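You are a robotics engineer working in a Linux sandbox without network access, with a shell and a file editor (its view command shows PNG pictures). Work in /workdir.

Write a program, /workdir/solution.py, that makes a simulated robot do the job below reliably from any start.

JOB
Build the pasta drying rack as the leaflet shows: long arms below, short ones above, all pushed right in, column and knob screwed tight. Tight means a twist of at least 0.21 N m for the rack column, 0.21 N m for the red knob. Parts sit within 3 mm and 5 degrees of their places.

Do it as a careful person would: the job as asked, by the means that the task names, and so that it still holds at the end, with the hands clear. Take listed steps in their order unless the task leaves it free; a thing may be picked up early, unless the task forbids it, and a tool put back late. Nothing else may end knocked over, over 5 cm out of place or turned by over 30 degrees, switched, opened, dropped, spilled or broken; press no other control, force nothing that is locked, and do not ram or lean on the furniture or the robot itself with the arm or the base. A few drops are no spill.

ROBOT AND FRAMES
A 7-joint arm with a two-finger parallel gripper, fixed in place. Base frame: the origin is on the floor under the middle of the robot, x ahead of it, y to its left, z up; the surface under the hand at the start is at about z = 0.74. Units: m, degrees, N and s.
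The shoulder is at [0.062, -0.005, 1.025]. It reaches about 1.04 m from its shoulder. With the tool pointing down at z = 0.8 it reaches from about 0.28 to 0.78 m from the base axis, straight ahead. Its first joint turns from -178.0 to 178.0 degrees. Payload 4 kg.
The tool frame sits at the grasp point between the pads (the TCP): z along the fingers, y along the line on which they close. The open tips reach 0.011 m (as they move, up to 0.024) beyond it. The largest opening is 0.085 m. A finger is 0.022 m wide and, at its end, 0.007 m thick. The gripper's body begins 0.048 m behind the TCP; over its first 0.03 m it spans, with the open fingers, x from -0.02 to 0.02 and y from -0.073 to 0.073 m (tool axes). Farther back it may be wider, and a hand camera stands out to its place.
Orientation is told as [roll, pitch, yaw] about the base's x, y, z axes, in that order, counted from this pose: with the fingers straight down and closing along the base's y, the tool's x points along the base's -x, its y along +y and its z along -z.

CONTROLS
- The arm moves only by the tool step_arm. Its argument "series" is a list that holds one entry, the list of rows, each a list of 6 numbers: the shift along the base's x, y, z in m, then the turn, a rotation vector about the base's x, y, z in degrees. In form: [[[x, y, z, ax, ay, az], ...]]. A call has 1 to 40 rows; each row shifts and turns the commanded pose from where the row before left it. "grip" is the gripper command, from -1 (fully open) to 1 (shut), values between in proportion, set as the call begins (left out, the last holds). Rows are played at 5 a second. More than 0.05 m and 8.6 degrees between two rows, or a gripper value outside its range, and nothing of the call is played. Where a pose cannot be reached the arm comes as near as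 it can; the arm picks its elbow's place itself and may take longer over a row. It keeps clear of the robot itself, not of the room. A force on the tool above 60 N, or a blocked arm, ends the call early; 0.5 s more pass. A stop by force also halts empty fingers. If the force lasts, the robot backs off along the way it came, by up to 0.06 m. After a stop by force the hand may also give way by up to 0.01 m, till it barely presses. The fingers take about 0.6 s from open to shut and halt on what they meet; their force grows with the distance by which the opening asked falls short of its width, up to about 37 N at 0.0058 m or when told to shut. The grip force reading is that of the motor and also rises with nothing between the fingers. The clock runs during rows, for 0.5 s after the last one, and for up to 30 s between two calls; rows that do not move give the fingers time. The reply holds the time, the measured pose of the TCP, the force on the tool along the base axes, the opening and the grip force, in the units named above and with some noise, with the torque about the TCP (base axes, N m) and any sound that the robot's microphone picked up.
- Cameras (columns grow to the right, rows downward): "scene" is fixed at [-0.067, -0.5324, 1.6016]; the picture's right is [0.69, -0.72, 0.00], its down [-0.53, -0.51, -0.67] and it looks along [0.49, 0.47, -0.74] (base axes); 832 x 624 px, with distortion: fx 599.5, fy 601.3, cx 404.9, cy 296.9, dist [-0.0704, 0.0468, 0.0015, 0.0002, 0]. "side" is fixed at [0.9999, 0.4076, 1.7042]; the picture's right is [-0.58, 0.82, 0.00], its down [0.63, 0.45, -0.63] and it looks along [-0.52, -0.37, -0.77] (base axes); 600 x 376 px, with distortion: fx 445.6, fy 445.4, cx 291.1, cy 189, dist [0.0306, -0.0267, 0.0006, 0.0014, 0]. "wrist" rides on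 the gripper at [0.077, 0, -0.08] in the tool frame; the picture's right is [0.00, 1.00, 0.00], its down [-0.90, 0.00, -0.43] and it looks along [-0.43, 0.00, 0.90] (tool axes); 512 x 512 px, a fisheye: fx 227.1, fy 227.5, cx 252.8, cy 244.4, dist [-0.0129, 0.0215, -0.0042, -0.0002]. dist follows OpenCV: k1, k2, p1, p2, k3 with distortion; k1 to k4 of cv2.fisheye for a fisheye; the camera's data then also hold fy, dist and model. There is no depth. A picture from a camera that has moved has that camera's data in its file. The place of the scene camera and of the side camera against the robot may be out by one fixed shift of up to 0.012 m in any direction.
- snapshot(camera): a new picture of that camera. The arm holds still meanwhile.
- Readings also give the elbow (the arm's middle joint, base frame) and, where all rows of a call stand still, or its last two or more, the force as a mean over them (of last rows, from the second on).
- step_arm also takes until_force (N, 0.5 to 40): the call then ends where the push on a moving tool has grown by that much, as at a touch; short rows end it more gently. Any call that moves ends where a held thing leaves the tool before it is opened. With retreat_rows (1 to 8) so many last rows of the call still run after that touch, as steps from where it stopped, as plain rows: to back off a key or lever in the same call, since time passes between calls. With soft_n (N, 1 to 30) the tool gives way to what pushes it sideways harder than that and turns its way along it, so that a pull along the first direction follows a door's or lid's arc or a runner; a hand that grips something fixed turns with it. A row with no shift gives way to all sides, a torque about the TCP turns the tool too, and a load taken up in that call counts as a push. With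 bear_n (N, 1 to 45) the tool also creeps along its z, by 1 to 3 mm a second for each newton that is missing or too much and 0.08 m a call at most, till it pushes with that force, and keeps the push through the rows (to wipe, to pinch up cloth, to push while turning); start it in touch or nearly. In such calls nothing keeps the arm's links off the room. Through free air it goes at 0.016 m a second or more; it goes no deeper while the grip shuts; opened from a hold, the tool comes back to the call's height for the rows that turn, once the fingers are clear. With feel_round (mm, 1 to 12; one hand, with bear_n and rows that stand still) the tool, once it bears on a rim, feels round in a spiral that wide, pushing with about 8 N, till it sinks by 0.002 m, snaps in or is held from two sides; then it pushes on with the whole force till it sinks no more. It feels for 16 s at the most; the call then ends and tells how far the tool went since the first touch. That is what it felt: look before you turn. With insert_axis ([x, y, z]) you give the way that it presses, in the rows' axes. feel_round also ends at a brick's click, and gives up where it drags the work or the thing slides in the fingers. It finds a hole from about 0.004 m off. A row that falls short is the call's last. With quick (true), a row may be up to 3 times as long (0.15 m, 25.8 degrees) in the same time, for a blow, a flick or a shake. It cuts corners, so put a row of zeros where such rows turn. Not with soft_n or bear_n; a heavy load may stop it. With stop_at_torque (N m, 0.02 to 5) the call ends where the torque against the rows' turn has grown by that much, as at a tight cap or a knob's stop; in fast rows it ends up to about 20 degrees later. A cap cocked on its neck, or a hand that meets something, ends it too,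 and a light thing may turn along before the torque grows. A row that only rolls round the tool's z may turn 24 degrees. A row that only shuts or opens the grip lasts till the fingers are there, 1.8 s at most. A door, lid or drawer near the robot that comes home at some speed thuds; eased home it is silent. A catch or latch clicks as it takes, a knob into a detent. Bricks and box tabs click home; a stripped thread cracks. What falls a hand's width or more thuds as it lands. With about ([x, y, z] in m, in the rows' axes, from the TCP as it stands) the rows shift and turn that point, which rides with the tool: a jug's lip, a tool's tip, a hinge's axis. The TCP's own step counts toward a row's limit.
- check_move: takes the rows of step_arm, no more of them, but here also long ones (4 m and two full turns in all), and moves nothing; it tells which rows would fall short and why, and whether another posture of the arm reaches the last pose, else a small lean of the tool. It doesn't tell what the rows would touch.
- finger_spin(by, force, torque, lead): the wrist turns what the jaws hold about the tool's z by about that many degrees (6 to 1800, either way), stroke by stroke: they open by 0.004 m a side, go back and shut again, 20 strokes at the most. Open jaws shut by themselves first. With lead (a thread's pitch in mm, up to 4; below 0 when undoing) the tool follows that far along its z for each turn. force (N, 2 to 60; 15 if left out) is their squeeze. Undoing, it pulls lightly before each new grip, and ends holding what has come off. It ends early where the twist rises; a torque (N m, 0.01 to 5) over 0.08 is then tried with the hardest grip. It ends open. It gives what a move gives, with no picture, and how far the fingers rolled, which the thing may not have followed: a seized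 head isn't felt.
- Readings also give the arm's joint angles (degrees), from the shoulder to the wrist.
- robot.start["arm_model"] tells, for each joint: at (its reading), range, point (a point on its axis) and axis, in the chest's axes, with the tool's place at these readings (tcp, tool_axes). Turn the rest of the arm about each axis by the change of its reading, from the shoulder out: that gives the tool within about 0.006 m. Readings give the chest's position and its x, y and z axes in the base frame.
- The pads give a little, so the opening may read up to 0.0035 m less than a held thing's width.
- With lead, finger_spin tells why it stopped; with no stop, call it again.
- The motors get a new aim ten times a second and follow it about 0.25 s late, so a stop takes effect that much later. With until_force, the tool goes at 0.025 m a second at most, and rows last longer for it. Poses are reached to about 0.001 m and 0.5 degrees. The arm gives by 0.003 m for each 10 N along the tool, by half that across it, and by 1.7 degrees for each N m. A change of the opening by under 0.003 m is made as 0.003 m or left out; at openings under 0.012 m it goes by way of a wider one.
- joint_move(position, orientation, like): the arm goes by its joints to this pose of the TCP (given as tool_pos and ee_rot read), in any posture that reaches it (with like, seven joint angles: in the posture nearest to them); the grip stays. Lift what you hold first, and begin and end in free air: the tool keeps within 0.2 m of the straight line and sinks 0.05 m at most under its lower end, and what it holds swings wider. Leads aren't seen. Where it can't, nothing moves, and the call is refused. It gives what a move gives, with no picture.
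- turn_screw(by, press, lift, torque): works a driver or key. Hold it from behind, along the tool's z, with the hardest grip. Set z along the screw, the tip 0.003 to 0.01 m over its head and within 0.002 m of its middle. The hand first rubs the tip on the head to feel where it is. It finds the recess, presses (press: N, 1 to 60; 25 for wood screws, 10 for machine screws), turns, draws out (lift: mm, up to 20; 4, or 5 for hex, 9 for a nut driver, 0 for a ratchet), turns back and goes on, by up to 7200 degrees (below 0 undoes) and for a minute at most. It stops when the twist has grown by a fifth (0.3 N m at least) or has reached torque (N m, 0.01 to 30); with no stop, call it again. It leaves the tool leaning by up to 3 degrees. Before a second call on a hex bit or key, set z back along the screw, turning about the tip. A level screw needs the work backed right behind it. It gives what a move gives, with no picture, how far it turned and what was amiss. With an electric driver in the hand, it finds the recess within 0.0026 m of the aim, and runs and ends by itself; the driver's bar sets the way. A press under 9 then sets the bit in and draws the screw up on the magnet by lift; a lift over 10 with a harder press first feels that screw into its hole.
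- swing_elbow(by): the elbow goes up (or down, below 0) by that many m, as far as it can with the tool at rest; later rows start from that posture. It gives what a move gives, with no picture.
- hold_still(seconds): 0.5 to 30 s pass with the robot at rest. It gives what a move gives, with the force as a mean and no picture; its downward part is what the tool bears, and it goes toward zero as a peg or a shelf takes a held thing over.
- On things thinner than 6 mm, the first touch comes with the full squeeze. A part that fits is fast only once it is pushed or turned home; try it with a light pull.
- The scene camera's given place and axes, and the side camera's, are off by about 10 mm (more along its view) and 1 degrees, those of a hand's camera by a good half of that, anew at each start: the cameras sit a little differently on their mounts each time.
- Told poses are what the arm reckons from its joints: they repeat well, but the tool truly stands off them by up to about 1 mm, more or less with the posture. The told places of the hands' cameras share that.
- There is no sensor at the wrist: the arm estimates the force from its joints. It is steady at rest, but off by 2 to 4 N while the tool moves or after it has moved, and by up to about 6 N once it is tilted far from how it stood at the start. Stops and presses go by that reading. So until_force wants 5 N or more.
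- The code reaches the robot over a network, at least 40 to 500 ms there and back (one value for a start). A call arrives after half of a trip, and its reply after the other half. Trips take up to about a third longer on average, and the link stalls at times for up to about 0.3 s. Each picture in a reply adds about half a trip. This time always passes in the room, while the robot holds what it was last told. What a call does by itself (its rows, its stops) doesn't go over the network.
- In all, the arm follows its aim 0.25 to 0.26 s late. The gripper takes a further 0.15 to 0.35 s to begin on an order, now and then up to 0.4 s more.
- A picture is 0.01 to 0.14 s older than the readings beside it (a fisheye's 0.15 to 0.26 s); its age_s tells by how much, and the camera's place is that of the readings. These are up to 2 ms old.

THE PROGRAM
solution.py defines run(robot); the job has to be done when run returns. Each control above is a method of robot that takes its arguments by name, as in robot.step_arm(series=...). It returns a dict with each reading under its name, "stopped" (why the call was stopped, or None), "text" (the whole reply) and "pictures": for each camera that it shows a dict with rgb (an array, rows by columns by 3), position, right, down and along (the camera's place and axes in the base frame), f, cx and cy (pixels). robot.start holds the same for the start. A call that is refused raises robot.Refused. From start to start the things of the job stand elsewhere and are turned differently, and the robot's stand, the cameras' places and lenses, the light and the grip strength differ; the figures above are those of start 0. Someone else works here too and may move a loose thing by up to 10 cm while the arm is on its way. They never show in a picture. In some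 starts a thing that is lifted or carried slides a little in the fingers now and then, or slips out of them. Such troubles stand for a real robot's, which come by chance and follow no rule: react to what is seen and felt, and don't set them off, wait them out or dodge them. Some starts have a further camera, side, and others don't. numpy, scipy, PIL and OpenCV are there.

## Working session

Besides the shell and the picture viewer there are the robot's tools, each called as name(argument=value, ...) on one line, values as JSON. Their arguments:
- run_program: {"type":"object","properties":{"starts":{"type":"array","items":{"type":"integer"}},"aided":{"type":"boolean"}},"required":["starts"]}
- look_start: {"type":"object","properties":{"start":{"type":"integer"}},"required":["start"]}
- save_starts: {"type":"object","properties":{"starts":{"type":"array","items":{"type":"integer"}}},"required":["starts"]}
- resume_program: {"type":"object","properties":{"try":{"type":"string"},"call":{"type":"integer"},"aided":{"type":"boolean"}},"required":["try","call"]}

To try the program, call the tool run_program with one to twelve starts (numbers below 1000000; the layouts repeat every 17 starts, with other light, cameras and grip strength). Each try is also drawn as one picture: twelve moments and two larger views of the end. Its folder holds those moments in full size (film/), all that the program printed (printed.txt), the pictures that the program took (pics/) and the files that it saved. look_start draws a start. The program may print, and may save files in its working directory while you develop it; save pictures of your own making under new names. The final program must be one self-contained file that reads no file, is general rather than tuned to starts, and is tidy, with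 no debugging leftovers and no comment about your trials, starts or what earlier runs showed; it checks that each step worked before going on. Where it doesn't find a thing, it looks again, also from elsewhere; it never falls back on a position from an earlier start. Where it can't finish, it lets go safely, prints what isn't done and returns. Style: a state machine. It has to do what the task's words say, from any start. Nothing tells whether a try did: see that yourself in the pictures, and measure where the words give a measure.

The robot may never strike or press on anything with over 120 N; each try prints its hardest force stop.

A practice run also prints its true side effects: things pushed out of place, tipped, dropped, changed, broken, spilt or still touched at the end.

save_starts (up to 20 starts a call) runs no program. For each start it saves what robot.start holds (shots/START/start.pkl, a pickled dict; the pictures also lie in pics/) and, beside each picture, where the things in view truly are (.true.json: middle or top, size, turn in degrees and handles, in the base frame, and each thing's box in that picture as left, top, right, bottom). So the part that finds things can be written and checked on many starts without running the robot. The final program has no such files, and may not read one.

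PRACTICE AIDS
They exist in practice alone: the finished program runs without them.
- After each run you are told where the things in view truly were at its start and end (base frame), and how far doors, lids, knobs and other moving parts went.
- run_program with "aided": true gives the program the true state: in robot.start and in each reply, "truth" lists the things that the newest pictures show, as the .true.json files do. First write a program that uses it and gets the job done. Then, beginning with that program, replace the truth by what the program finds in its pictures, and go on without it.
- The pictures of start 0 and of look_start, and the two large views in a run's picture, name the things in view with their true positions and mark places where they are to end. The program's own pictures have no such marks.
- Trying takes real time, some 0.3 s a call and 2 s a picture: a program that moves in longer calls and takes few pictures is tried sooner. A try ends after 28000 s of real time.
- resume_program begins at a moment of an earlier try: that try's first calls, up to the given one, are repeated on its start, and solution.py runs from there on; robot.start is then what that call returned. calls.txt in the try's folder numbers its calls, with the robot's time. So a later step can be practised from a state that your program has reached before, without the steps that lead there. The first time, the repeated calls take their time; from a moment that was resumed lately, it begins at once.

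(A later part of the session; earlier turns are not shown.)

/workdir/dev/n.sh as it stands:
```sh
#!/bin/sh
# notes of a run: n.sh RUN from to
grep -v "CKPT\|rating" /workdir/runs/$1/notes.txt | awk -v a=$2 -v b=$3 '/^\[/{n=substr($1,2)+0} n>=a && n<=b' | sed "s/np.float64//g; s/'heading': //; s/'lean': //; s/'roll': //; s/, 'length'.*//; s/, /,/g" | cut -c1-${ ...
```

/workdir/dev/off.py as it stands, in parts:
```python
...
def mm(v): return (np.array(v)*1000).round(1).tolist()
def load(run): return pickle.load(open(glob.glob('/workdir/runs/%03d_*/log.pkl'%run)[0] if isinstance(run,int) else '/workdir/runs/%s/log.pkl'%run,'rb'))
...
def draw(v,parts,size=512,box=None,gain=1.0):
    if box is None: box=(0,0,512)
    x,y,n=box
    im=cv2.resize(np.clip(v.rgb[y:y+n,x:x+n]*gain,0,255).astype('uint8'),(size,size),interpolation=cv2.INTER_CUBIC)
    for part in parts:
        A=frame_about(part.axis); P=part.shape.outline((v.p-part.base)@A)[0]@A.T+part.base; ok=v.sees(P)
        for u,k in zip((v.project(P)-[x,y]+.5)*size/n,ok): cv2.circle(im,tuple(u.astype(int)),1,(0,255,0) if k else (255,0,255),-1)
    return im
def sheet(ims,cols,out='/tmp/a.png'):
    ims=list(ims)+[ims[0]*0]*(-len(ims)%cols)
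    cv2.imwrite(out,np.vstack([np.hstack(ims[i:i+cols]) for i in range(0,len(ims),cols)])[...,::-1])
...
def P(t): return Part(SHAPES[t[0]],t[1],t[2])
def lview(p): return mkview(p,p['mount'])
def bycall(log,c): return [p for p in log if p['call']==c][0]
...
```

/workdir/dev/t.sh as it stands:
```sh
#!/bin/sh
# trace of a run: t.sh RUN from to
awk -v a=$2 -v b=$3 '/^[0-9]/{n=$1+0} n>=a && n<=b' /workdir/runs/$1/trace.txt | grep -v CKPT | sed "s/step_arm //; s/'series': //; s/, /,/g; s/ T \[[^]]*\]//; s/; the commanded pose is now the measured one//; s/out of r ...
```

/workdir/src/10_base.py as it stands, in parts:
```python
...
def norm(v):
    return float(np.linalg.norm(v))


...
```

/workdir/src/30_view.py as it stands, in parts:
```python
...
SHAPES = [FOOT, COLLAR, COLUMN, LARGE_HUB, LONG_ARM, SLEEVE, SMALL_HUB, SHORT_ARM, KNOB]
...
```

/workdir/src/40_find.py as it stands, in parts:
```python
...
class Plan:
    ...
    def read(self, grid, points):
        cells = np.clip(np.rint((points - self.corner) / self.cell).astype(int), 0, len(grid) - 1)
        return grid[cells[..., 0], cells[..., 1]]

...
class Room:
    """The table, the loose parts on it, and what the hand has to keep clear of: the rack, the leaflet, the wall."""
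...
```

```bash
cd /workdir && sh dev/n.sh 022_start3 0 9999 170
```

```text
[24] mount [0.9,-0.9,-0.3] [0.27 0.08 0.29] table [296.6,-433.7,739.8] [0.91,0.9,0.92,0.93,0.94]
[24] found 17 missing []
[24] take collar [596.1,-253.0,748.8] {250,30,0.0
[27]  seen [-0.2,-0.1,0.0] 0.94
[30]  gripped 0.0535 [-0.4,-0.0,-0.2] [-1.62  0.37 -0.05]
[33]  foot [0.2,0.6,-0.0] 0.61
[33]  in hand [-0.3,0.5,-0.3] [-0.1,0.5,-0.2] 0.8 0.84 err ([-0.1,0.6,-0.1],0) ([0.4,0.3,-0.2],0)
[36]  lowered [0.7,-0.1,27.2] [-0.87  1.97  7.03]
[39]  seated [0.3,-0.6,-0.4] 0.78
[39] take column [593.3,-418.5,754.8] {0,20,0
[43]  seen [-1.7,-0.5,-0.0] 0.79
[46]  gripped 0.0101 [-0.0,-0.0,0.2] [-0.04  0.08 -0.23]
[54] look again [618.3,-388.8,753.3] [('column',[616.5,-387.8,754.8])]
[54] take column [616.5,-387.8,754.8] {0,0,0
[57]  seen [-0.2,-0.1,-0.0] 0.89
[60]  gripped 0.0101 [0.1,-0.4,-0.2] [-0.48 -0.6  -0.05]
[68] look again [509.5,-349.0,753.9] [('column',[509.1,-348.8,754.8]),('large hub',[471.5,-207.8,751.8])]
[68] take column [509.1,-348.8,754.8] {180,45,-12
[72]  seen [0.1,0.0,-0.0] 0.9
[75]  gripped 0.0283 [0.2,0.9,-0.1] [0.82 0.97 1.3 ]
[78]  foot [1.1,0.3,-0.0] 0.54
[78]  in hand [-0.2,-0.7,2.3] [0.9,-0.6,1.2] 0.8 0.85 err ([0.3,-0.4,-0.5],0) ([0.9,-0.1,1.0],0)
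[84]  lowered [-0.0,0.8,49.1] [-1.45  0.99  1.32]
[87]  stands [-0.1,-0.6,49.0] [0.008 0.006 1.   ] 0.74
[94]  spin {'mean force': [-0.84,0.39,0.42],'fingers rolled': 960.0,'strokes': 6} None s rolled: 960.0
strokes: 6
[95]  spin {'mean force': [-0.74,-0.52,0.22],'fingers rolled': 720.0,'strokes': 5} None s rolled: 720.0
strokes: 5
[96]  spin {'mean force': [-0.8,-0.21,-0.5],'fingers rolled': 48.0,'strokes': 1} None s rolled: 48.0
strokes: 1
[103]  foot [1.7,-2.0,-0.0] 0.49
[103]  column [0.3,-0.4,44.5] 0.68
[116]  twist [0.24,0.41,0.47,0.44,0.54,0.72,0.56,0.36,0.17,0.44,0.55] 0.09 [-2.67  0.19 -0.01]
[129]  twist [0.1,0.11,0.49,0.36,0.49,0.72,0.66,0.45,0.22,0.4,0.44] -0.02 [-2.75  0.82 -0.06]
[130] take large hub [471.5,-207.8,751.8] {60,40,0.0
[133]  seen [0.0,0.2,0.0] 0.94
[136]  gripped 0.0576 [0.5,-0.4,0.0] [1.7  0.94 1.02]
[139]  foot [-0.3,0.3,-0.0] 0.88
[139]  in hand [0.1,-0.2,0.2] [0.1,-0.2,0.2] 0.0 0.56 err ([0.3,0.8,0.3],0) ([0.5,0.6,0.5],0)
[142]  lowered [-0.1,-0.0,232.4] [-0.1 -0.3  1.9]
[143]  felt [0.3,1.8,152.4] [0.3  0.01 2.13]
[144]  lowered [0.3,1.6,149.6] [-0.06  0.08  5.34]
[147]  seated [0.2,2.3,-0.9] 0.68
[147] take long arm [315.1,248.6,757.8] {180,20,12
[151]  seen [9.9,17.1,-0.0] 0.29
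[154] look again [315.1,248.6,757.8] [('long arm',[299.6,357.5,757.8]),('long arm',[301.1,388.5,757.8]),('long arm',[322.8,275.3,757.8]),('long arm',[296.4,314.3,757.8]),
[154] TROUBLE the long arm is not where it was seen
[154] take long arm [201.0,17.5,757.8] {0,20,22
[158]  seen [-2.7,-8.1,0.0] 0.52
[161]  gripped 0.0 [0.4,0.6,-0.6] [ 0.59 -1.23  0.21]
[166] look again [201.0,17.5,757.8] []
[166] TROUBLE the fingers did not close on the long arm
[166] take long arm [322.8,275.3,757.8] {180,20,12
[169]  seen [0.7,-0.1,-0.0] 0.92
[172]  gripped 0.012 [0.6,0.3,-0.6] [-0.26 -0.14  0.55]
[175]  foot [-0.1,0.0,-0.0] 0.76
[177]  in hand [-1.0,-0.3,-0.6] [-1.0,-0.7,-0.5] 0.1 0.83 err ([-1.3,0.3,0.1],0,-0.8) ([-0.1,-0.2,-0.1],0,-0.9)
[177]  hub [0.1,-0.4,-0.3] [ 0.  -0.1] 0.82 azimuth 244.0 err ([0.7,0.3,0.4],0)
[182]  in 17.0 -9.1 rise 0.0 True
[183]  swung 16.5 -2.3
[184]  pushed 16.6 -3.2 True
[189]  arm out by -0.8 droop -2.7 turn 2.5 0.59 err ([0.7,4.5,-3.6],-3,-9.6)
[189] take long arm [296.4,314.3,757.8] {180,20,12
[192]  seen [1.1,-0.8,0.0] 0.84
[196]  gripped 0.012 [-0.9,-0.4,-0.8] [-0.44 -0.72  0.21]
[199]  foot [-0.4,0.7,-0.0] 0.75
[201]  in hand [1.8,-0.1,-4.0] [-0.5,-0.5,1.9] 2.2 0.9 err ([0.3,-0.0,1.9],-2,-3.7) ([0.0,-0.3,0.7],-2,-1.7)
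[201]  hub [-0.0,-0.2,0.2] [ 1.9 -0.2] 0.85 azimuth 273.0 err ([0.8,-0.5,-0.1],2)
[206]  in 17.1 -7.4 rise 0.0 True
[207]  swung 16.6 -2.5
[208]  pushed 16.6 -4.7 True
[213]  arm out by -0.1 droop 0.1 turn 0.1 0.46 err ([0.3,3.3,-5.1],-3,-11.1)
[213] take long arm [299.6,357.5,757.8] {180,20,12
[215] TROUBLE a move was stopped: stopped in row 18: the arm was blocked (hand on something outside); the commanded pose is now the measured one
[215] take long arm [299.6,357.5,757.8] {180,20,12
[217] TROUBLE a move was stopped: stopped in row 3: the arm was blocked (hand on something outside); the commanded pose is now the measured one
[217] take long arm [299.6,357.5,757.8] {180,20,12
[221] TROUBLE a move did not arrive: stopped in row 2: the arm was blocked (hand on something outside); the commanded pose is now the measured one
[221] take long arm [299.6,357.5,757.8] {180,20,12
[224]  seen [0.9,-1.2,0.0] 0.87
[228]  gripped 0.012 [-0.1,-1.0,-0.0] [-0.31  0.36  0.21]
[231]  foot [-0.4,0.3,-0.0] 0.78
[233]  in hand [0.3,-0.4,-3.4] [-1.1,-0.7,0.2] 1.3 0.92 err ([-1.3,-0.5,2.1],0,0.6) ([-0.4,-1.0,0.7],0,1.1)
[233]  hub [-0.1,-0.4,0.7] [1.8 0.2] 0.85 azimuth 273.0 err ([0.9,-0.1,0.4],2)
[238]  in 18.3 -2.3 rise 0.0 True
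[239]  swung 17.8 -3.0
[240]  pushed 17.7 -4.5 True
[245]  arm out by -0.6 droop -1.3 turn 1.9 0.59 err ([0.2,3.8,-3.6],-2,-7.6)
[245] take long arm [301.1,388.5,757.8] {180,20,0
[247] TROUBLE a move was stopped: stopped in row 18: the arm was blocked; the commanded pose is now the measured one
[247] take long arm [301.1,388.5,757.8] {180,20,0
[250]  seen [1.9,-2.4,-0.0] 0.91
[253]  gripped 0.012 [-0.1,0.6,0.7] [-1.05  0.33 -0.35]
[256]  foot [-0.4,1.1,-0.0] 0.74
[258]  in hand [0.8,-0.1,-1.0] [-0.3,-0.4,2.0] 1.1 0.9 err ([-0.5,0.2,0.1],0,-1.3) ([-0.9,-0.1,0.5],0,0.7)
[258]  hub [0.1,0.3,0.3] [1.8 1.4] 0.85 azimuth 272.0 err ([0.8,-0.4,-0.1],2)
[261]  in 18.1 -6.0 rise 0.0 False
[262]  swung 17.9 -6.6
[263]  pushed 19.3 -7.5 True
[270]  arm out by -0.1 droop -3.3 turn 1.8 0.61 err ([0.3,3.4,-2.1],-2,-7.1)
[270] take long arm [311.7,438.4,757.8] {180,20,0
[275]  seen [10.0,-6.2,-0.0] 0.23
[280] look again [311.7,438.4,757.8] [('long arm',[295.1,423.3,757.8]),('long arm',[200.9,125.0,757.8])]
[280] TROUBLE the long arm is not where it was seen
[280] take long arm [200.9,125.0,757.8] {180,20,12
[285]  seen [-12.3,0.4,-0.0] 0.52
[288]  gripped 0.0 [-0.2,-0.1,0.3] [-0.66  0.11  0.45]
[293] look again [200.9,125.0,757.8] []
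[293] TROUBLE the fingers did not close on the long arm
[293] take long arm [295.1,423.3,757.8] {180,20,0
[296]  seen [0.3,-0.2,-0.0] 0.91
[299]  gripped 0.012 [0.4,-0.1,0.0] [-0.22 -0.27  0.44]
[303]  foot [-0.7,1.0,-0.0] 0.74
[305]  in hand [-0.5,-0.3,-0.4] [-0.4,-0.4,-0.5] 0.1 0.91 err ([-0.7,-0.1,-0.0],0,-0.0) ([-0.1,-0.4,-0.3],0,-0.4)
[305]  hub [-0.1,0.4,0.1] [1.5 1.7] 0.84 azimuth 273.0 err ([0.8,-0.8,0.0],2)
[308]  in 17.2 -7.2 rise 0.0 True
[309]  swung 16.6 -2.8
[310]  pushed 16.8 -3.5 True
[315]  arm out by 0.4 droop -1.2 turn 2.5 0.58 err ([0.9,4.5,-2.0],-2,-5.0)
[328] take long arm [289.1,459.8,757.8] {0,20,0
[332]  seen [-0.3,-0.6,0.0] 0.81
[335]  gripped 0.012 [-0.8,0.3,0.4] [-0.61  0.33  3.62]
[339]  foot [-0.8,0.2,-0.0] 0.73
[341]  in hand [-0.9,-0.5,0.8] [-0.5,-0.2,-0.4] 0.4 0.94 err ([0.6,-0.1,0.2],0,0.2) ([1.2,-0.5,0.6],0,-0.0)
[341]  hub [-0.5,-0.4,-0.3] [0.2 0.2] 0.86 azimuth 274.0 err ([0.3,-0.3,0.5],0)
[344]  in 17.0 -5.9 rise 0.0 False
[345]  swung 16.8 -7.5
[346]  pushed 24.2 -12.2 False
[351]  arm out by 0.0 droop -2.6 turn 1.3 0.71 err ([-0.0,4.2,-1.5],-2,-4.5)
[351] take spacer sleeve [352.2,-315.0,757.8] {50,40,0.0
[354]  seen [9.1,1.0,0.0] 0.18
[357] look again [352.2,-315.0,757.8] [('short arm',[304.0,-282.5,757.8]),('small hub',[296.6,-432.9,751.8]),('spacer sleeve',[358.5,-170.6,757.8])]
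[357] TROUBLE the spacer sleeve is not where it was seen
[357] take spacer sleeve [358.5,-170.6,757.8] {100,40,0.0
[360]  seen [0.3,-1.0,0.0] 0.9
[363]  gripped 0.0269 [-0.3,-0.6,-0.3] [1.28 0.07 1.48]
[366]  foot [-0.3,-1.0,-0.0] 0.62
[366]  in hand [0.3,-0.3,0.2] [0.2,-0.3,0.1] 0.3 0.76 err ([-0.1,-0.5,0.1],0) ([0.2,-0.7,0.0],0)
[372]  lowered [0.6,0.2,173.6] [-0.68 -0.04  8.66]
[375]  seated [-0.0,0.4,-0.3] 0.63
[375] take small hub [296.6,-432.9,751.8] {20,30,0.0
[378]  seen [0.4,-0.5,0.0] 0.95
[381]  gripped 0.048 [0.7,0.3,0.6] [0.09 1.06 3.36]
[384]  foot [-0.4,-0.8,-0.0] 0.72
[384]  in hand [-0.4,-0.3,0.4] [-0.2,-0.4,0.5] 0.6 0.72 err ([0.5,-0.1,0.3],0) ([0.9,-0.1,0.8],0)
[389]  lowered [0.2,-0.3,209.3] [ 0.52 -0.24  3.57]
[392]  seated [0.1,0.1,-0.6] 0.55
[392] take short arm [365.4,330.7,757.8] {0,20,12
[396]  seen [0.9,0.1,-0.0] 0.56
[399]  gripped 0.0125 [0.4,0.2,0.8] [ 1.38 -0.63  1.06]
[402]  foot [0.3,0.9,-0.0] 0.74
[404]  in hand [0.1,-0.6,-1.7] [-0.2,-0.7,-0.9] 0.4 0.13 err ([-194.4,-10.0,-204.0],0,-204.1) ([-192.4,-10.5,-205.3],0,-205.0)
[404]  hub [0.1,0.1,-0.3] [-0.2  0. ] 0.63 azimuth 258.0 err ([0.2,-0.0,0.4],1)
[405] TROUBLE the short arm slipped out of the fingers
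[409] look again [373.5,-65.2,978.6] [('short arm',[292.7,-246.8,757.8])]
[409] take short arm [292.7,-246.8,757.8] {0,20,12
[413]  seen [-0.1,0.1,-0.0] 0.7
[416]  gripped 0.012 [0.2,0.7,-0.0] [1.13 0.06 0.74]
[419]  foot [-0.8,1.4,-0.0] 0.65
[421]  in hand [0.5,-0.6,-0.0] [0.3,-0.9,0.5] 0.3 0.91 err ([0.3,0.4,0.8],0,-1.3) ([-0.1,-0.3,0.8],0,-1.0)
[421]  hub [-0.4,-0.2,-0.0] [0.3 0.7] 0.72 azimuth 295.0 err ([0.6,0.3,0.2],0)
[426]  in 16.2 -1.8 rise 0.0 True
[427]  swung 15.6 -2.0
[428]  pushed 15.9 -3.8 True
[433]  arm out by 1.4 droop -0.1 turn 1.8 0.53 err ([1.6,2.8,-2.8],-3,-7.8)
[433] take short arm [304.0,-282.5,757.8] {0,20,0
[436]  seen [1.0,-0.4,-0.0] 0.78
[440]  gripped 0.012 [-1.0,-0.1,-1.1] [-0.29  0.52  1.36]
[443]  foot [-0.5,1.3,-0.0] 0.63
[445]  in hand [0.1,-0.5,-0.1] [0.0,-0.8,0.1] 0.2 0.88 err ([0.3,-0.5,0.1],0,-0.4) ([0.2,-1.2,0.1],0,-0.2)
[445]  hub [-0.2,0.5,0.1] [1.9 0.2] 0.74 azimuth 262.0 err ([0.8,-0.2,0.1],2)
[450]  in 15.8 -1.8 rise 0.0 True
[451]  swung 15.0 -1.9
[452]  pushed 15.4 -5.2 True
[457]  arm out by 1.5 droop -1.3 turn 2.4 0.54 err ([1.7,3.4,-3.9],-4,-7.9)
[457] take short arm [344.3,428.9,757.8] {0,20,0
[460]  seen [0.0,0.0,0.0] 0.0
[463] look again [344.3,428.9,757.8] []
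[463] TROUBLE the short arm is not where it was seen
[476] take short arm [543.8,89.2,757.8] {180,8,0
[477]    route 21 -2.5
[480]  seen [0.0,0.0,0.0] 0.0
[481]    route 21 -2.6
[483] look again [543.8,89.2,757.8] []
[483] TROUBLE the short arm is not where it was seen
[483] take short arm [317.7,-319.6,757.8] {180,20,0
[487]  seen [-0.7,0.7,-0.0] 0.76
[490]  gripped 0.012 [-0.3,0.6,-0.4] [-0.48  1.06 -0.17]
[494]  foot [-0.3,1.0,-0.0] 0.63
[496]  in hand [-0.8,-0.5,-0.5] [-1.5,-0.6,1.3] 1.0 0.92 err ([-0.8,-0.0,-0.2],0,-0.5) ([0.1,-0.6,0.5],0,1.2)
[496]  hub [-0.1,0.0,0.2] [1.7 1.8] 0.74 azimuth 268.0 err ([0.9,-0.2,1.0],3)
[499]  in 15.9 -2.0 rise 0.0 True
[500]  swung 15.1 -2.0
[501]  pushed 15.2 -4.4 True
[506]  arm out by 1.4 droop -0.6 turn 2.5 0.46 err ([2.8,3.5,-2.0],-2,-4.0)
[520] take short arm [327.5,-356.9,757.8] {180,20,0
[524]  seen [1.9,1.9,-0.0] 0.8
[527]  gripped 0.012 [0.9,0.2,0.7] [0.03 1.58 0.83]
[531]  foot [-0.2,1.1,-0.0] 0.64
[533]  in hand [-0.6,-0.4,-0.7] [-1.3,-0.4,1.2] 1.0 0.85 err ([-0.9,-0.9,-0.0],0,-0.3) ([-0.1,-1.2,0.6],0,1.3)
[533]  hub [-0.1,-0.0,-0.3] [0.2 0.6] 0.73 azimuth 264.0 err ([1.0,-0.2,0.5],0)
[538]  in 16.3 -1.4 rise 0.0 True
[539]  swung 16.0 -0.4
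[540]  pushed 16.1 -1.1 True
[545]  arm out by 1.1 droop -1.5 turn -1.9 0.59 err ([1.0,-1.6,-1.5],-2,-3.5)
[545] take red knob [577.0,-178.5,753.3] {90,30,0.0
[548]  seen [-0.7,-0.5,-0.0] 0.96
[552]  gripped 0.0312 [-0.3,0.2,0.6] [ 1.58 -0.18  0.04]
[556]  foot [-0.4,0.4,-0.0] 0.5
[556]  in hand [-0.0,-0.4,-0.6] [0.2,-0.4,-0.5] 0.5 0.96 err None None
[559]  lowered [0.1,-0.4,241.6] [1.8 0.  0.3]
[560]  felt [0.2,-0.6,241.4] [ 1.24 -1.08  7.72]
[561]  lowered [0.3,-0.5,241.4] [0.6 0.1 0.4]
[562]  felt [0.4,-0.6,241.2] [ 0.57 -1.48  7.89]
[563]  lowered [0.4,-0.5,241.2] [ 0.7 -0.2  1.1]
[564]  felt [0.6,-0.7,241.1] [ 1.18 -1.08  8.4 ]
[565]  lowered [0.5,-0.6,241.1] [ 0.   0.1 -0.1]
[566]  felt [0.5,-0.7,240.8] [ 0.42 -1.78  7.82]
[567] TROUBLE the red knob does not go down
[571]  foot [13.8,18.4,0.0] 0.18
[575] TROUBLE the foot is not in sight
[576] TROUBLE a move was stopped: stopped in row 8: the force on the tool passed its limit at 91 N (the readings are from after the stop); the commanded pose is now the m
[577] TROUBLE a move was stopped: stopped in row 3: the force on the tool passed its limit at 74 N (the readings are from after the stop); the commanded pose is now the m
[578] TROUBLE a move was stopped: stopped in row 3: the force on the tool passed its limit at 79 N (the readings are from after the stop); the commanded pose is now the m
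```

```bash
cd /workdir && ls runs/022_start3 | grep -v ckpt; ls runs/022_start3/film; cat runs/022_start3/printed.txt | tail -30; sh dev/t.sh 022_start3 147 166 330
```

```text
calls.txt
film
film.png
log.pkl
notes.txt
pics
printed.txt
solution.py
trace.txt
00_0s.png
01_55s.png
02_93s.png
03_134s.png
04_168s.png
05_211s.png
06_388s.png
07_489s.png
08_603s.png
09_830s.png
10_1023s.png
11_1235s.png
Trouble: the long arm is not where it was seen.
Trouble: the fingers did not close on the long arm.
Trouble: a move was stopped: stopped in row 18: the arm was blocked (hand on something outside); the commanded pose is now the measured one.
Trouble: a move was stopped: stopped in row 3: the arm was blocked (hand on something outside); the commanded pose is now the measured one.
Trouble: a move did not arrive: stopped in row 2: the arm was blocked (hand on something outside); the commanded pose is now the measured one.
Trouble: a move was stopped: stopped in row 18: the arm was blocked; the commanded pose is now the measured one.
Trouble: the long arm is not where it was seen.
Trouble: the fingers did not close on the long arm.
Trouble: the spacer sleeve is not where it was seen.
Trouble: the short arm slipped out of the fingers.
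Trouble: the short arm is not where it was seen.
Trouble: the short arm is not where it was seen.
Trouble: the red knob does not go down.
Trouble: the foot is not in sight.
Trouble: a move was stopped: stopped in row 8: the force on the tool passed its limit at 91 N (the readings are from after the stop); the commanded pose is now the measured one.
Trouble: a move was stopped: stopped in row 3: the force on the tool passed its limit at 74 N (the readings are from after the stop); the commanded pose is now the measured one.
Trouble: a move was stopped: stopped in row 3: the force on the tool passed its limit at 79 N (the readings are from after the stop); the commanded pose is now the measured one.
t 1235.1 calls 578
147   pic 25
#  seated [0.2,2.3,-0.9] 0.68
# rating 18.5
# take long arm [315.1,248.6,757.8] {'heading': 180,'lean': 20,'roll': 12,'length': 0.1,'width': None}
148 {(1,[0,0,0,0,0,0.0]),'grip': 0.48235294117647065} -> t 446.1 [0.3964,-0.0362,0.9333] [-0.7,40.2,-90.2] F [0.4,0.1,0.9] op 0.0223 0.1 q [-38,28,-4,108,-32,72,142] 
149 {(23,[-58,287.7,-120,-25.6,-7.1,90.6])} -> t 451.5 [0.3384,0.2519,0.8136] [-12.8,19.5,-4.2] F [-0.2,-0.5,0.3] op 0.0223 0.0 q [24,46,-24,95,12,66,126] 
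150 swing_elbow {'by': 0.3} -> t 452.7 [0.3385,0.2519,0.8137] [-12.8,19.5,-4.2] F [0.2,-0.6,0.2] op 0.0223 0.1 q [27,45,-19,95,9,65,129] OOR: row 1
151   pic 26
#  seen [9.9,17.1,-0.0] 0.29
152 {(1,[0,0,0,0,0,0.0]),'grip': -1.0} -> t 454.8 [0.3385,0.2519,0.8138] [-12.8,19.5,-4.2] F [0.2,-0.6,0.2] op 0.0852 0.1 q [27,45,-19,95,9,65,129] 
153 {(7,[49.2,-29.8,176.2,8.5,-21.8,-17.7])} -> t 456.9 [0.3875,0.2225,0.9901] [0,-0.2,-19.9] F [0.8,1.1,-0.3] op 0.0852 0.0 q [22,16,-16,99,5,65,121] 
154   pic 27
# look again [315.1,248.6,757.8] [('long arm',[299.6,357.5,757.8]),('long arm',[301.1,388.5,757.8]),('long arm',[322.8,275.3,757.8]),('long arm',[296.4,314.3,757.8]),('long arm',[201,17.5,757.8])]
# TROUBLE the long arm is not where it was seen
# rating -3.1
# take long arm [201,17.5,757.8] {'heading': 0,'lean': 20,'roll': 22,'length': np.float64(0.065),'width': None}
155 {(1,[0,0,0,0,0,0.0]),'grip': 0.48235294117647065} -> t 459.7 [0.3875,0.2226,0.99] [0,-0.2,-19.9] F [0.8,1.1,-0.3] op 0.0216 0.0 q [22,16,-16,99,5,65,121] 
156 {(20,[-180,-228.5,-175.7,3.8,28.7,-73.1])} -> t 464.6 [0.2075,-0.0065,0.8146] [-23.3,18.5,-97.7] F [0.6,-0.3,0.3] op 0.0221 0.0 q [-16,30,10,137,-20,44,131] 
157 swing_elbow {'by': 0.3} -> t 465.6 [0.2076,-0.0065,0.8147] [-23.3,18.5,-97.7] F [0.6,-0.3,0.3] op 0.0221 0.0 q [-16,30,10,137,-20,44,131] OOR: row 1
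158   pic 28
#  seen [-2.7,-8.1,0.0] 0.52
159 {(3,[-3,-8.1,-10.5,-0,-0,-0.9])} -> t 467.2 [0.2046,-0.0143,0.8038] [-23.3,18.5,-98.4] F [0.2,0.5,0.6] op 0.0221 0.1 q [-18,32,10,138,-21,41,133] 
160 {(6,[0,0,-30,0,0,0.0]),'until_force': 12} -> t 469.4 [0.205,-0.014,0.7735] [-23.3,18.5,-98.4] F [0.6,-1.3,0.1] op 0.0221 0.1 q [-19,38,9,138,-24,35,137] 
161 {(1,[0,0,0,0,0,0.0]),'grip': 1.0} -> t 470.7 [0.205,-0.014,0.7736] [-23.3,18.5,-98.4] F [0.6,-1.2,0.2] op 0.0 31.1 q [-19,38,9,138,-24,35,137] 
#  gripped 0.0 [0.4,0.6,-0.6] [ 0.59 -1.23  0.21]
162 {(1,[0,0,0,0,0,0.0]),'grip': 0.48235294117647065} -> t 472.0 [0.205,-0.014,0.7735] [-23.3,18.5,-98.4] F [0.6,-1.2,0.2] op 0.0221 0.0 q [-19,38,9,138,-24,35,137] 
163 {(4,[0,0,50,0,0,0.0])} -> t 473.4 [0.2051,-0.0142,0.8239] [-23.3,18.5,-98.4] F [-0.4,0.7,-0.1] op 0.0221 0.0 q [-17,28,12,137,-19,46,131] 
164 {(1,[0,0,0,0,0,0.0]),'grip': -1.0} -> t 475.1 [0.2051,-0.0142,0.8238] [-23.3,18.5,-98.4] F [-0.3,0.6,0.0] op 0.0852 0.1 q [-17,28,12,137,-19,46,131] 
165 {(10,[55.6,-17.6,165.7,-9.7,-30.3,52.7])} -> t 477.8 [0.2602,-0.0317,0.9888] [-0.2,-0.4,-40.1] F [-0.7,-0.3,-0.9] op 0.0852 0.1 q [-6,-11,2,127,1,64,148] 
166   pic 29
# look again [201,17.5,757.8] []
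# TROUBLE the fingers did not close on the long arm
# rating 18.1
# take long arm [322.8,275.3,757.8] {'heading': 180,'lean': 20,'roll': 12,'length': 0.1,'width': None}
```

```bash
cd /workdir && python3 - <<'E'
exec(open('dev/off.py').read())
log=load('022_start3')
ims=[]
for c in (151,154,158,166,169,275,280,285):
    p=bycall(log,c); v=lview(p)
    im=draw(v,[P(t) for t in p['loose'] if SHAPES[t[0]].lies],400)
    cv2.putText(im,str(c),(5,20),0,0.7,(255,255,0),2); ims.append(im)
sheet(ims,4)
E
```

```text
(no output)
```

View /tmp/a.png

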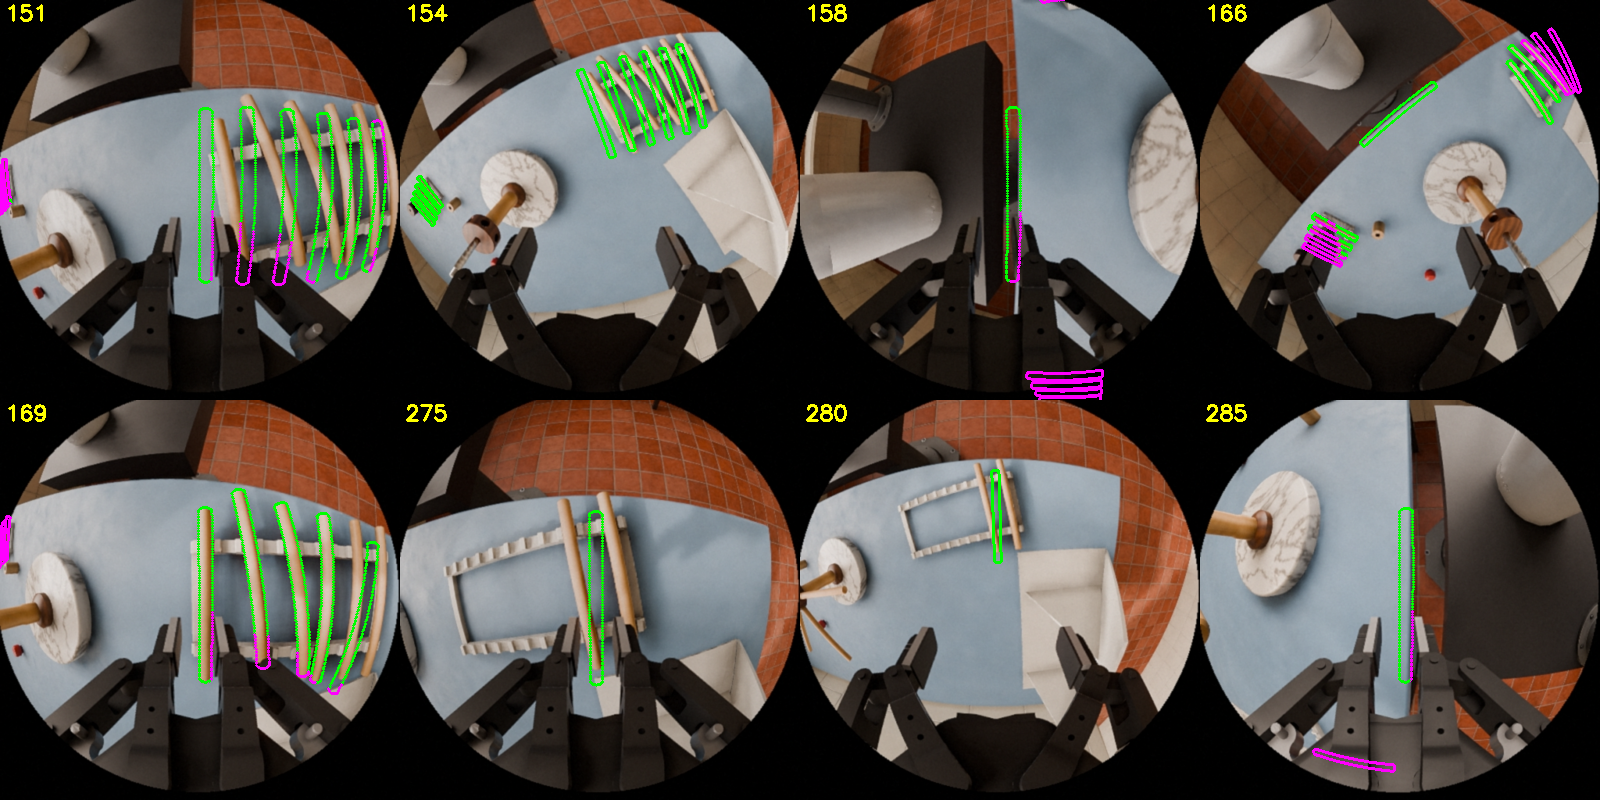

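```bash
cd /workdir && cat > /tmp/moves.py <<'E'
exec(open('/workdir/dev/off.py').read())
log=load(sys.argv[1]); last={}
for p in log:
    if not p['truth']: continue
    cur={}
    for t in p['truth']: cur.setdefault(t['name'],[]).append(t)
    for n,ts in cur.items():
        for t in ts:
            c=np.array(t['centre']); old=last.setdefault(n,[])
            d=[norm(c-o[0]) for o in old]
            if not old or min(d)>0.004:
                if p is not log[0] and p['call']>27: print(p['call'],n,mm(c),t['yaw'],t['tilt'],'nearest before',mm(min(d)) if d else None, p['where'][-3:])
                old.append((c,t['yaw']))
E
python3 /tmp/moves.py 022_start3 | head -60; python3 - <<'E'
exec(open('/workdir/dev/off.py').read())
log=load('022_start3')
for t in log[0]['truth']+log[4]['truth']: print(t['name'],t['centre'],t.get('size'),t['yaw'],t['tilt'])
E
```

```text
33 dark foot collar [395.0, 167.0, 846.0] -125.0 0 nearest before 475.6 ['run', 'stack', 'view_of_rack']
33 long rack arm [298.0, 287.0, 760.0] -86.0 93 nearest before 18.1 ['run', 'stack', 'view_of_rack']
39 dark foot collar [396.0, 38.0, 776.0] -126.0 0 nearest before 146.8 ['run', 'run', 'stack']
54 rack column [583.0, -421.0, 754.0] 136.0 90 nearest before 53.6 ['put_down', 'look_again', 'look_at']
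68 rack column [486.0, -390.0, 754.0] 151.0 90 nearest before 101.8 ['put_down', 'look_again', 'look_at']
78 long rack arm [296.0, 453.0, 758.0] -83.0 90 nearest before 25.0 ['run', 'stand_column', 'view_of_rack']
78 long rack arm [301.0, 415.0, 758.0] -83.0 90 nearest before 21.2 ['run', 'stand_column', 'view_of_rack']
78 long rack arm [304.0, 378.0, 758.0] -82.0 90 nearest before 20.0 ['run', 'stand_column', 'view_of_rack']
78 long rack arm [300.0, 350.0, 762.0] -71.0 92 nearest before 20.4 ['run', 'stand_column', 'view_of_rack']
78 long rack arm [294.0, 305.0, 760.0] -74.0 93 nearest before 18.4 ['run', 'stand_column', 'view_of_rack']
78 long rack arm [318.0, 264.0, 758.0] -83.0 90 nearest before 16.1 ['run', 'stand_column', 'view_of_rack']
78 rack column [397.0, 36.0, 946.0] 93.0 0 nearest before 475.7 ['run', 'stand_column', 'view_of_rack']
83 rack column [397.0, 38.0, 901.0] 93.0 1 nearest before 45.0 ['run', 'run', 'stand_column']
87 rack column [397.0, 38.0, 890.0] 93.0 0 nearest before 11.0 ['run', 'run', 'stand_column']
91 long rack arm [290.0, 461.0, 758.0] -79.0 90 nearest before 10.0 ['run', 'screw_column', 'spin']
91 long rack arm [297.0, 424.0, 758.0] -79.0 90 nearest before 9.8 ['run', 'screw_column', 'spin']
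91 long rack arm [303.0, 387.0, 758.0] -78.0 90 nearest before 9.1 ['run', 'screw_column', 'spin']
91 long rack arm [301.0, 356.0, 760.0] -68.0 90 nearest before 6.4 ['run', 'screw_column', 'spin']
91 long rack arm [297.0, 313.0, 760.0] -71.0 93 nearest before 8.5 ['run', 'screw_column', 'spin']
91 long rack arm [324.0, 274.0, 758.0] -79.0 90 nearest before 11.7 ['run', 'screw_column', 'spin']
103 rack column [397.0, 38.0, 885.0] 96.0 0 nearest before 5.0 ['run', 'tighten_column', 'view_of_rack']
139 large hub [396.0, -52.0, 1037.0] 4.0 0 nearest before 333.7 ['run', 'stack', 'view_of_rack']
147 large hub [397.0, 39.0, 902.0] 4.0 0 nearest before 162.8 ['run', 'run', 'stack']
175 long rack arm [397.0, -137.0, 854.0] 175.0 68 nearest before 405.0 ['run', 'plug', 'view_of_rack']
177 long rack arm [313.0, -77.0, 901.0] 154.0 90 nearest before 113.4 ['plug', 'insert', 'aim_at_socket']
185 long rack arm [480.0, -5.0, 903.0] -117.0 90 nearest before 163.4 ['run', 'run', 'plug']
189 long rack arm [481.0, -5.0, 898.0] -118.0 87 nearest before 5.1 ['run', 'run', 'plug']
201 long rack arm [378.0, -101.0, 902.0] -177.0 92 nearest before 62.9 ['plug', 'insert', 'aim_at_socket']
209 long rack arm [476.0, 90.0, 900.0] -58.0 88 nearest before 95.1 ['run', 'run', 'plug']
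231 long rack arm [397.0, -141.0, 855.0] -177.0 69 nearest before 4.1 ['run', 'plug', 'view_of_rack']
233 long rack arm [380.0, -104.0, 904.0] -177.0 90 nearest before 4.1 ['plug', 'insert', 'aim_at_socket']
241 long rack arm [394.0, 133.0, 900.0] 1.0 88 nearest before 92.6 ['run', 'run', 'plug']
245 long rack arm [478.0, 87.0, 897.0] -60.0 87 nearest before 4.7 ['run', 'run', 'plug']
264 long rack arm [479.0, -5.0, 907.0] -117.0 92 nearest before 4.1 ['run', 'run', 'plug']
264 long rack arm [473.0, 92.0, 902.0] -56.0 89 nearest before 4.1 ['run', 'run', 'plug']
264 long rack arm [390.0, 134.0, 899.0] 2.0 87 nearest before 4.2 ['run', 'run', 'plug']
264 long rack arm [310.0, 81.0, 900.0] 63.0 87 nearest before 96.0 ['run', 'run', 'plug']
311 long rack arm [317.0, -14.0, 902.0] 123.0 89 nearest before 63.1 ['run', 'run', 'plug']
347 marble foot [397.0, 40.0, 772.0] -58.0 3 nearest before 4.5 ['run', 'run', 'plug']
347 dark foot collar [396.0, 40.0, 780.0] -126.0 3 nearest before 4.5 ['run', 'run', 'plug']
347 large hub [396.0, 48.0, 906.0] -10.0 1 nearest before 9.9 ['run', 'run', 'plug']
347 long rack arm [430.0, -41.0, 905.0] 21.0 91 nearest before 60.8 ['run', 'run', 'plug']
347 long rack arm [489.0, 30.0, 903.0] -101.0 88 nearest before 36.1 ['run', 'run', 'plug']
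347 long rack arm [458.0, 119.0, 902.0] -42.0 87 nearest before 30.9 ['run', 'run', 'plug']
347 long rack arm [364.0, 137.0, 903.0] 20.0 88 nearest before 26.5 ['run', 'run', 'plug']
347 long rack arm [303.0, 66.0, 904.0] 78.0 88 nearest before 17.0 ['run', 'run', 'plug']
347 long rack arm [335.0, -24.0, 906.0] 140.0 90 nearest before 21.0 ['run', 'run', 'plug']
347 rack column [396.0, 47.0, 889.0] 87.0 3 nearest before 9.1 ['run', 'run', 'plug']
351 long rack arm [432.0, -49.0, 900.0] 21.0 92 nearest before 9.6 ['run', 'run', 'plug']
351 long rack arm [490.0, 24.0, 900.0] -100.0 88 nearest before 6.8 ['run', 'run', 'plug']
351 long rack arm [457.0, 112.0, 900.0] -40.0 88 nearest before 7.3 ['run', 'run', 'plug']
351 long rack arm [362.0, 127.0, 900.0] 22.0 88 nearest before 10.6 ['run', 'run', 'plug']
351 long rack arm [303.0, 54.0, 900.0] 80.0 88 nearest before 12.6 ['run', 'run', 'plug']
351 long rack arm [338.0, -35.0, 901.0] 141.0 89 nearest before 12.4 ['run', 'run', 'plug']
366 spacer sleeve [395.0, -52.0, 1043.0] -150.0 0 nearest before 310.9 ['run', 'stack', 'view_of_rack']
375 spacer sleeve [397.0, 39.0, 932.0] -150.0 0 nearest before 143.5 ['run', 'run', 'stack']
384 small hub [396.0, -51.0, 1037.0] 73.0 0 nearest before 487.6 ['run', 'stack', 'view_of_rack']
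392 small hub [397.0, 39.0, 962.0] 73.0 0 nearest before 117.2 ['run', 'run', 'stack']
404 long rack arm [417.0, -53.0, 899.0] 13.0 92 nearest before 15.6 ['plug', 'insert', 'aim_at_socket']
404 long rack arm [488.0, 16.0, 900.0] -104.0 88 nearest before 8.2 ['plug', 'insert', 'aim_at_socket']
marble foot [0.397, 0.038, 0.768] [0.18, 0.18, 0.057] -58.0 0
dark foot collar [0.596, -0.253, 0.749] [0.054, 0.054, 0.018] -145.0 0
large hub [0.472, -0.208, 0.752] [0.058, 0.058, 0.024] -26.0 0
long rack arm [0.316, 0.438, 0.758] [0.012, 0.012, 0.165] -90.0 90
long rack arm [0.316, 0.4, 0.758] [0.012, 0.012, 0.165] -90.0 90
long rack arm [0.316, 0.362, 0.758] [0.012, 0.012, 0.165] -90.0 90
long rack arm [0.316, 0.324, 0.758] [0.012, 0.012, 0.165] -90.0 90
long rack arm [0.316, 0.286, 0.758] [0.012, 0.012, 0.165] -90.0 90
long rack arm [0.316, 0.248, 0.758] [0.012, 0.012, 0.165] -90.0 90
spacer sleeve [0.359, -0.171, 0.758] [0.027, 0.026, 0.036] -140.0 0
small hub [0.297, -0.434, 0.752] [0.048, 0.048, 0.024] 3.0 0
short rack arm [0.293, -0.247, 0.758] [0.012, 0.012, 0.115] -71.0 90
short rack arm [0.305, -0.283, 0.758] [0.012, 0.012, 0.115] -71.0 90
short rack arm [0.317, -0.319, 0.758] [0.012, 0.012, 0.115] -71.0 90
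short rack arm [0.33, -0.355, 0.758] [0.012, 0.012, 0.115] -71.0 90
rack column [0.626, -0.453, 0.754] [0.03, 0.03, 0.2] -46.0 91
marble foot [0.397, 0.038, 0.768] [0.18, 0.18, 0.057] -58.0 0
dark foot collar [0.596, -0.253, 0.749] [0.054, 0.054, 0.018] -145.0 0
large hub [0.472, -0.208, 0.752] [0.058, 0.058, 0.024] -26.0 0
long rack arm [0.316, 0.438, 0.758] [0.012, 0.012, 0.165] -90.0 90
long rack arm [0.316, 0.4, 0.758] [0.012, 0.012, 0.165] -90.0 90
long rack arm [0.316, 0.362, 0.758] [0.012, 0.012, 0.165] -90.0 90
long rack arm [0.316, 0.324, 0.758] [0.012, 0.012, 0.165] -90.0 90
long rack arm [0.316, 0.286, 0.758] [0.012, 0.012, 0.165] -90.0 90
long rack arm [0.316, 0.248, 0.758] [0.012, 0.012, 0.165] -90.0 90
spacer sleeve [0.359, -0.171, 0.758] [0.027, 0.026, 0.036] -140.0 0
small hub [0.297, -0.434, 0.752] [0.048, 0.048, 0.024] 3.0 0
short rack arm [0.293, -0.247, 0.758] [0.012, 0.012, 0.115] -71.0 90
short rack arm [0.305, -0.283, 0.758] [0.012, 0.012, 0.115] -71.0 90
short rack arm [0.317, -0.319, 0.758] [0.012, 0.012, 0.115] -71.0 90
short rack arm [0.33, -0.355, 0.758] [0.012, 0.012, 0.115] -71.0 90
rack column [0.626, -0.453, 0.754] [0.03, 0.03, 0.2] -46.0 91Exception ignored on flushing sys.stdout:
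BrokenPipeError: [Errno 32] Broken pipe
```

View /workdir/runs/022_start3/film.png

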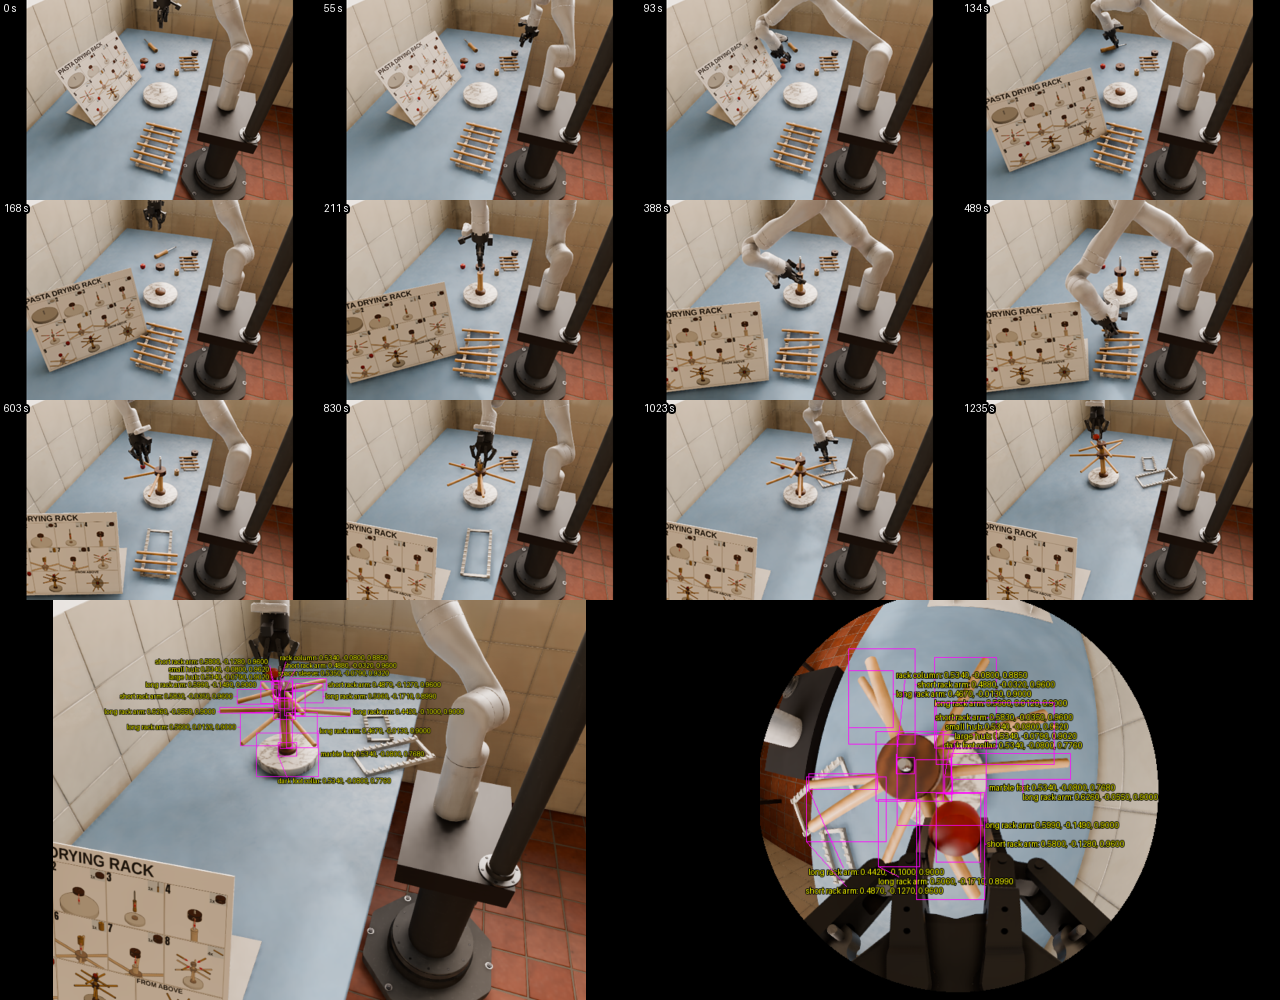

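```bash
cd /workdir && sh dev/t.sh 022_start3 24 36 300; python3 - <<'E'
exec(open('/workdir/dev/off.py').read())
log=load('022_start3')
class U(pickle.Unpickler):
    def persistent_load(s,k): return None if k in 'rnp' else globals()[k[1:]]
label,job=U(open('/workdir/runs/022_start3/ckpt_24.pkl','rb')).load()
room=job.room; room.plan=Room(room.base).plan
im=np.dstack([(room.to_tall==0)*200,(room.to_edge>0)*120,(room.to_taken==0)*200]).astype('uint8')
im=cv2.resize(im[::-1,::-1],None,fx=3,fy=3,interpolation=cv2.INTER_NEAREST)[200:800,200:800]
ims=[im]+[cv2.resize(lview(bycall(log,c)).rgb.astype('uint8'),(600,600)) for c in (27,33)]
sheet(ims,3)
E
```

```text
24   pic 9
# mount [0.9,-0.9,-0.3] [0.27 0.08 0.29] table [296.6,-433.7,739.8] [0.91,0.9,0.92,0.93,0.94]
# found 17 missing []
# rating 25.4
# take collar [596.1,-253,748.8] {'heading': 250,'lean': 30,'roll': 0,'length': None,'width': None}
25 {(1,[0,0,0,0,0,0.0]),'grip': -0.7411764705882351} -> t 86.5 [0.361,-0.4974,0.8148] [-0.2,15,18.8] F [-1.1,-0.7,0.6] op 0.0739 0.1 q [-53,53,-4,69,19,65,-119] 
26 {(12,[235.2,244.8,-8,-10.3,10.6,51.0])} -> t 89.6 [0.5956,-0.2521,0.8063] [-0.2,30,70.0] F [-0.7,-0.4,-0.6] op 0.0739 0.0 q [-14,56,-7,71,40,65,-121] 
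27   pic 10
#  seen [-0.2,-0.1,0.0] 0.94
28 {(3,[-0.2,-0.1,-10,0,0,-0.0])} -> t 91.2 [0.5952,-0.2523,0.7967] [-0.2,30,70.0] F [-1.8,-0.6,-0.2] op 0.0739 0.1 q [-14,57,-7,72,40,64,-122] 
29 {(6,[0,0,-30,0,0,0.0]),'until_force': 12} -> t 93.5 [0.5957,-0.2531,0.766] [-0.2,30,70.0] F [-1.8,0.4,0.3] op 0.0739 0.1 q [-13,59,-6,72,40,61,-124] 
30 {(1,[0,0,0,0,0,0.0]),'grip': 1.0} -> t 95.3 [0.5956,-0.2527,0.7665] [-0.2,30,70.0] F [-1.7,0.4,-0.3] op 0.0535 38.5 q [-13,59,-6,72,40,61,-124] 
#  gripped 0.0535 [-0.4,-0,-0.2] [-1.62  0.37 -0.05]
31 {(5,[0,0,40,0,0,0.0])} -> t 97.0 [0.5964,-0.2529,0.8065] [-0.2,30,70.0] F [-1.1,1.3,-0.8] op 0.0535 38.7 q [-13,56,-6,71,39,65,-121] 
32 {(15,[-200.5,419.7,56.8,-0,-0.3,20.0])} -> t 100.7 [0.395,0.1667,0.8638] [-0.2,30,90.1] F [-1.7,0.1,-0.2] op 0.0535 38.5 q [32,38,-18,100,33,71,-157] 
33   pic 11
#  foot [0.2,0.6,-0.0] 0.61
#  in hand [-0.3,0.5,-0.3] [-0.1,0.5,-0.2] 0.8 0.84 err ([-0.1,0.6,-0.1],0) ([0.4,0.3,-0.2],0)
34 {(6,[0.7,-129.5,-15.1,-0.8,-0,0.0])} -> t 103.0 [0.3965,0.0371,0.8484] [-0.1,30.8,90.2] F [-0.8,2.1,0.4] op 0.0535 39.1 q [20,33,-14,116,40,58,-153] 
35 {(3,[0,-0,-21,-0,0,-0.0])} -> t 104.2 [0.396,0.0375,0.8273] [-0.1,30.8,90.1] F [-1.6,-0.3,0.1] op 0.0535 39.0 q [20,36,-14,117,43,55,-156] 
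36 {(10,[0,0,-35.9,0,0,0.0]),'until_force': 9} -> t 106.9 [0.3968,0.0375,0.7936] [-0.2,30.8,90.2] F [-0.6,2.1,7.3] op 0.0535 39.1 q [22,40,-12,118,46,51,-160] 
#  lowered [0.7,-0.1,27.2] [-0.87  1.97  7.03]
```

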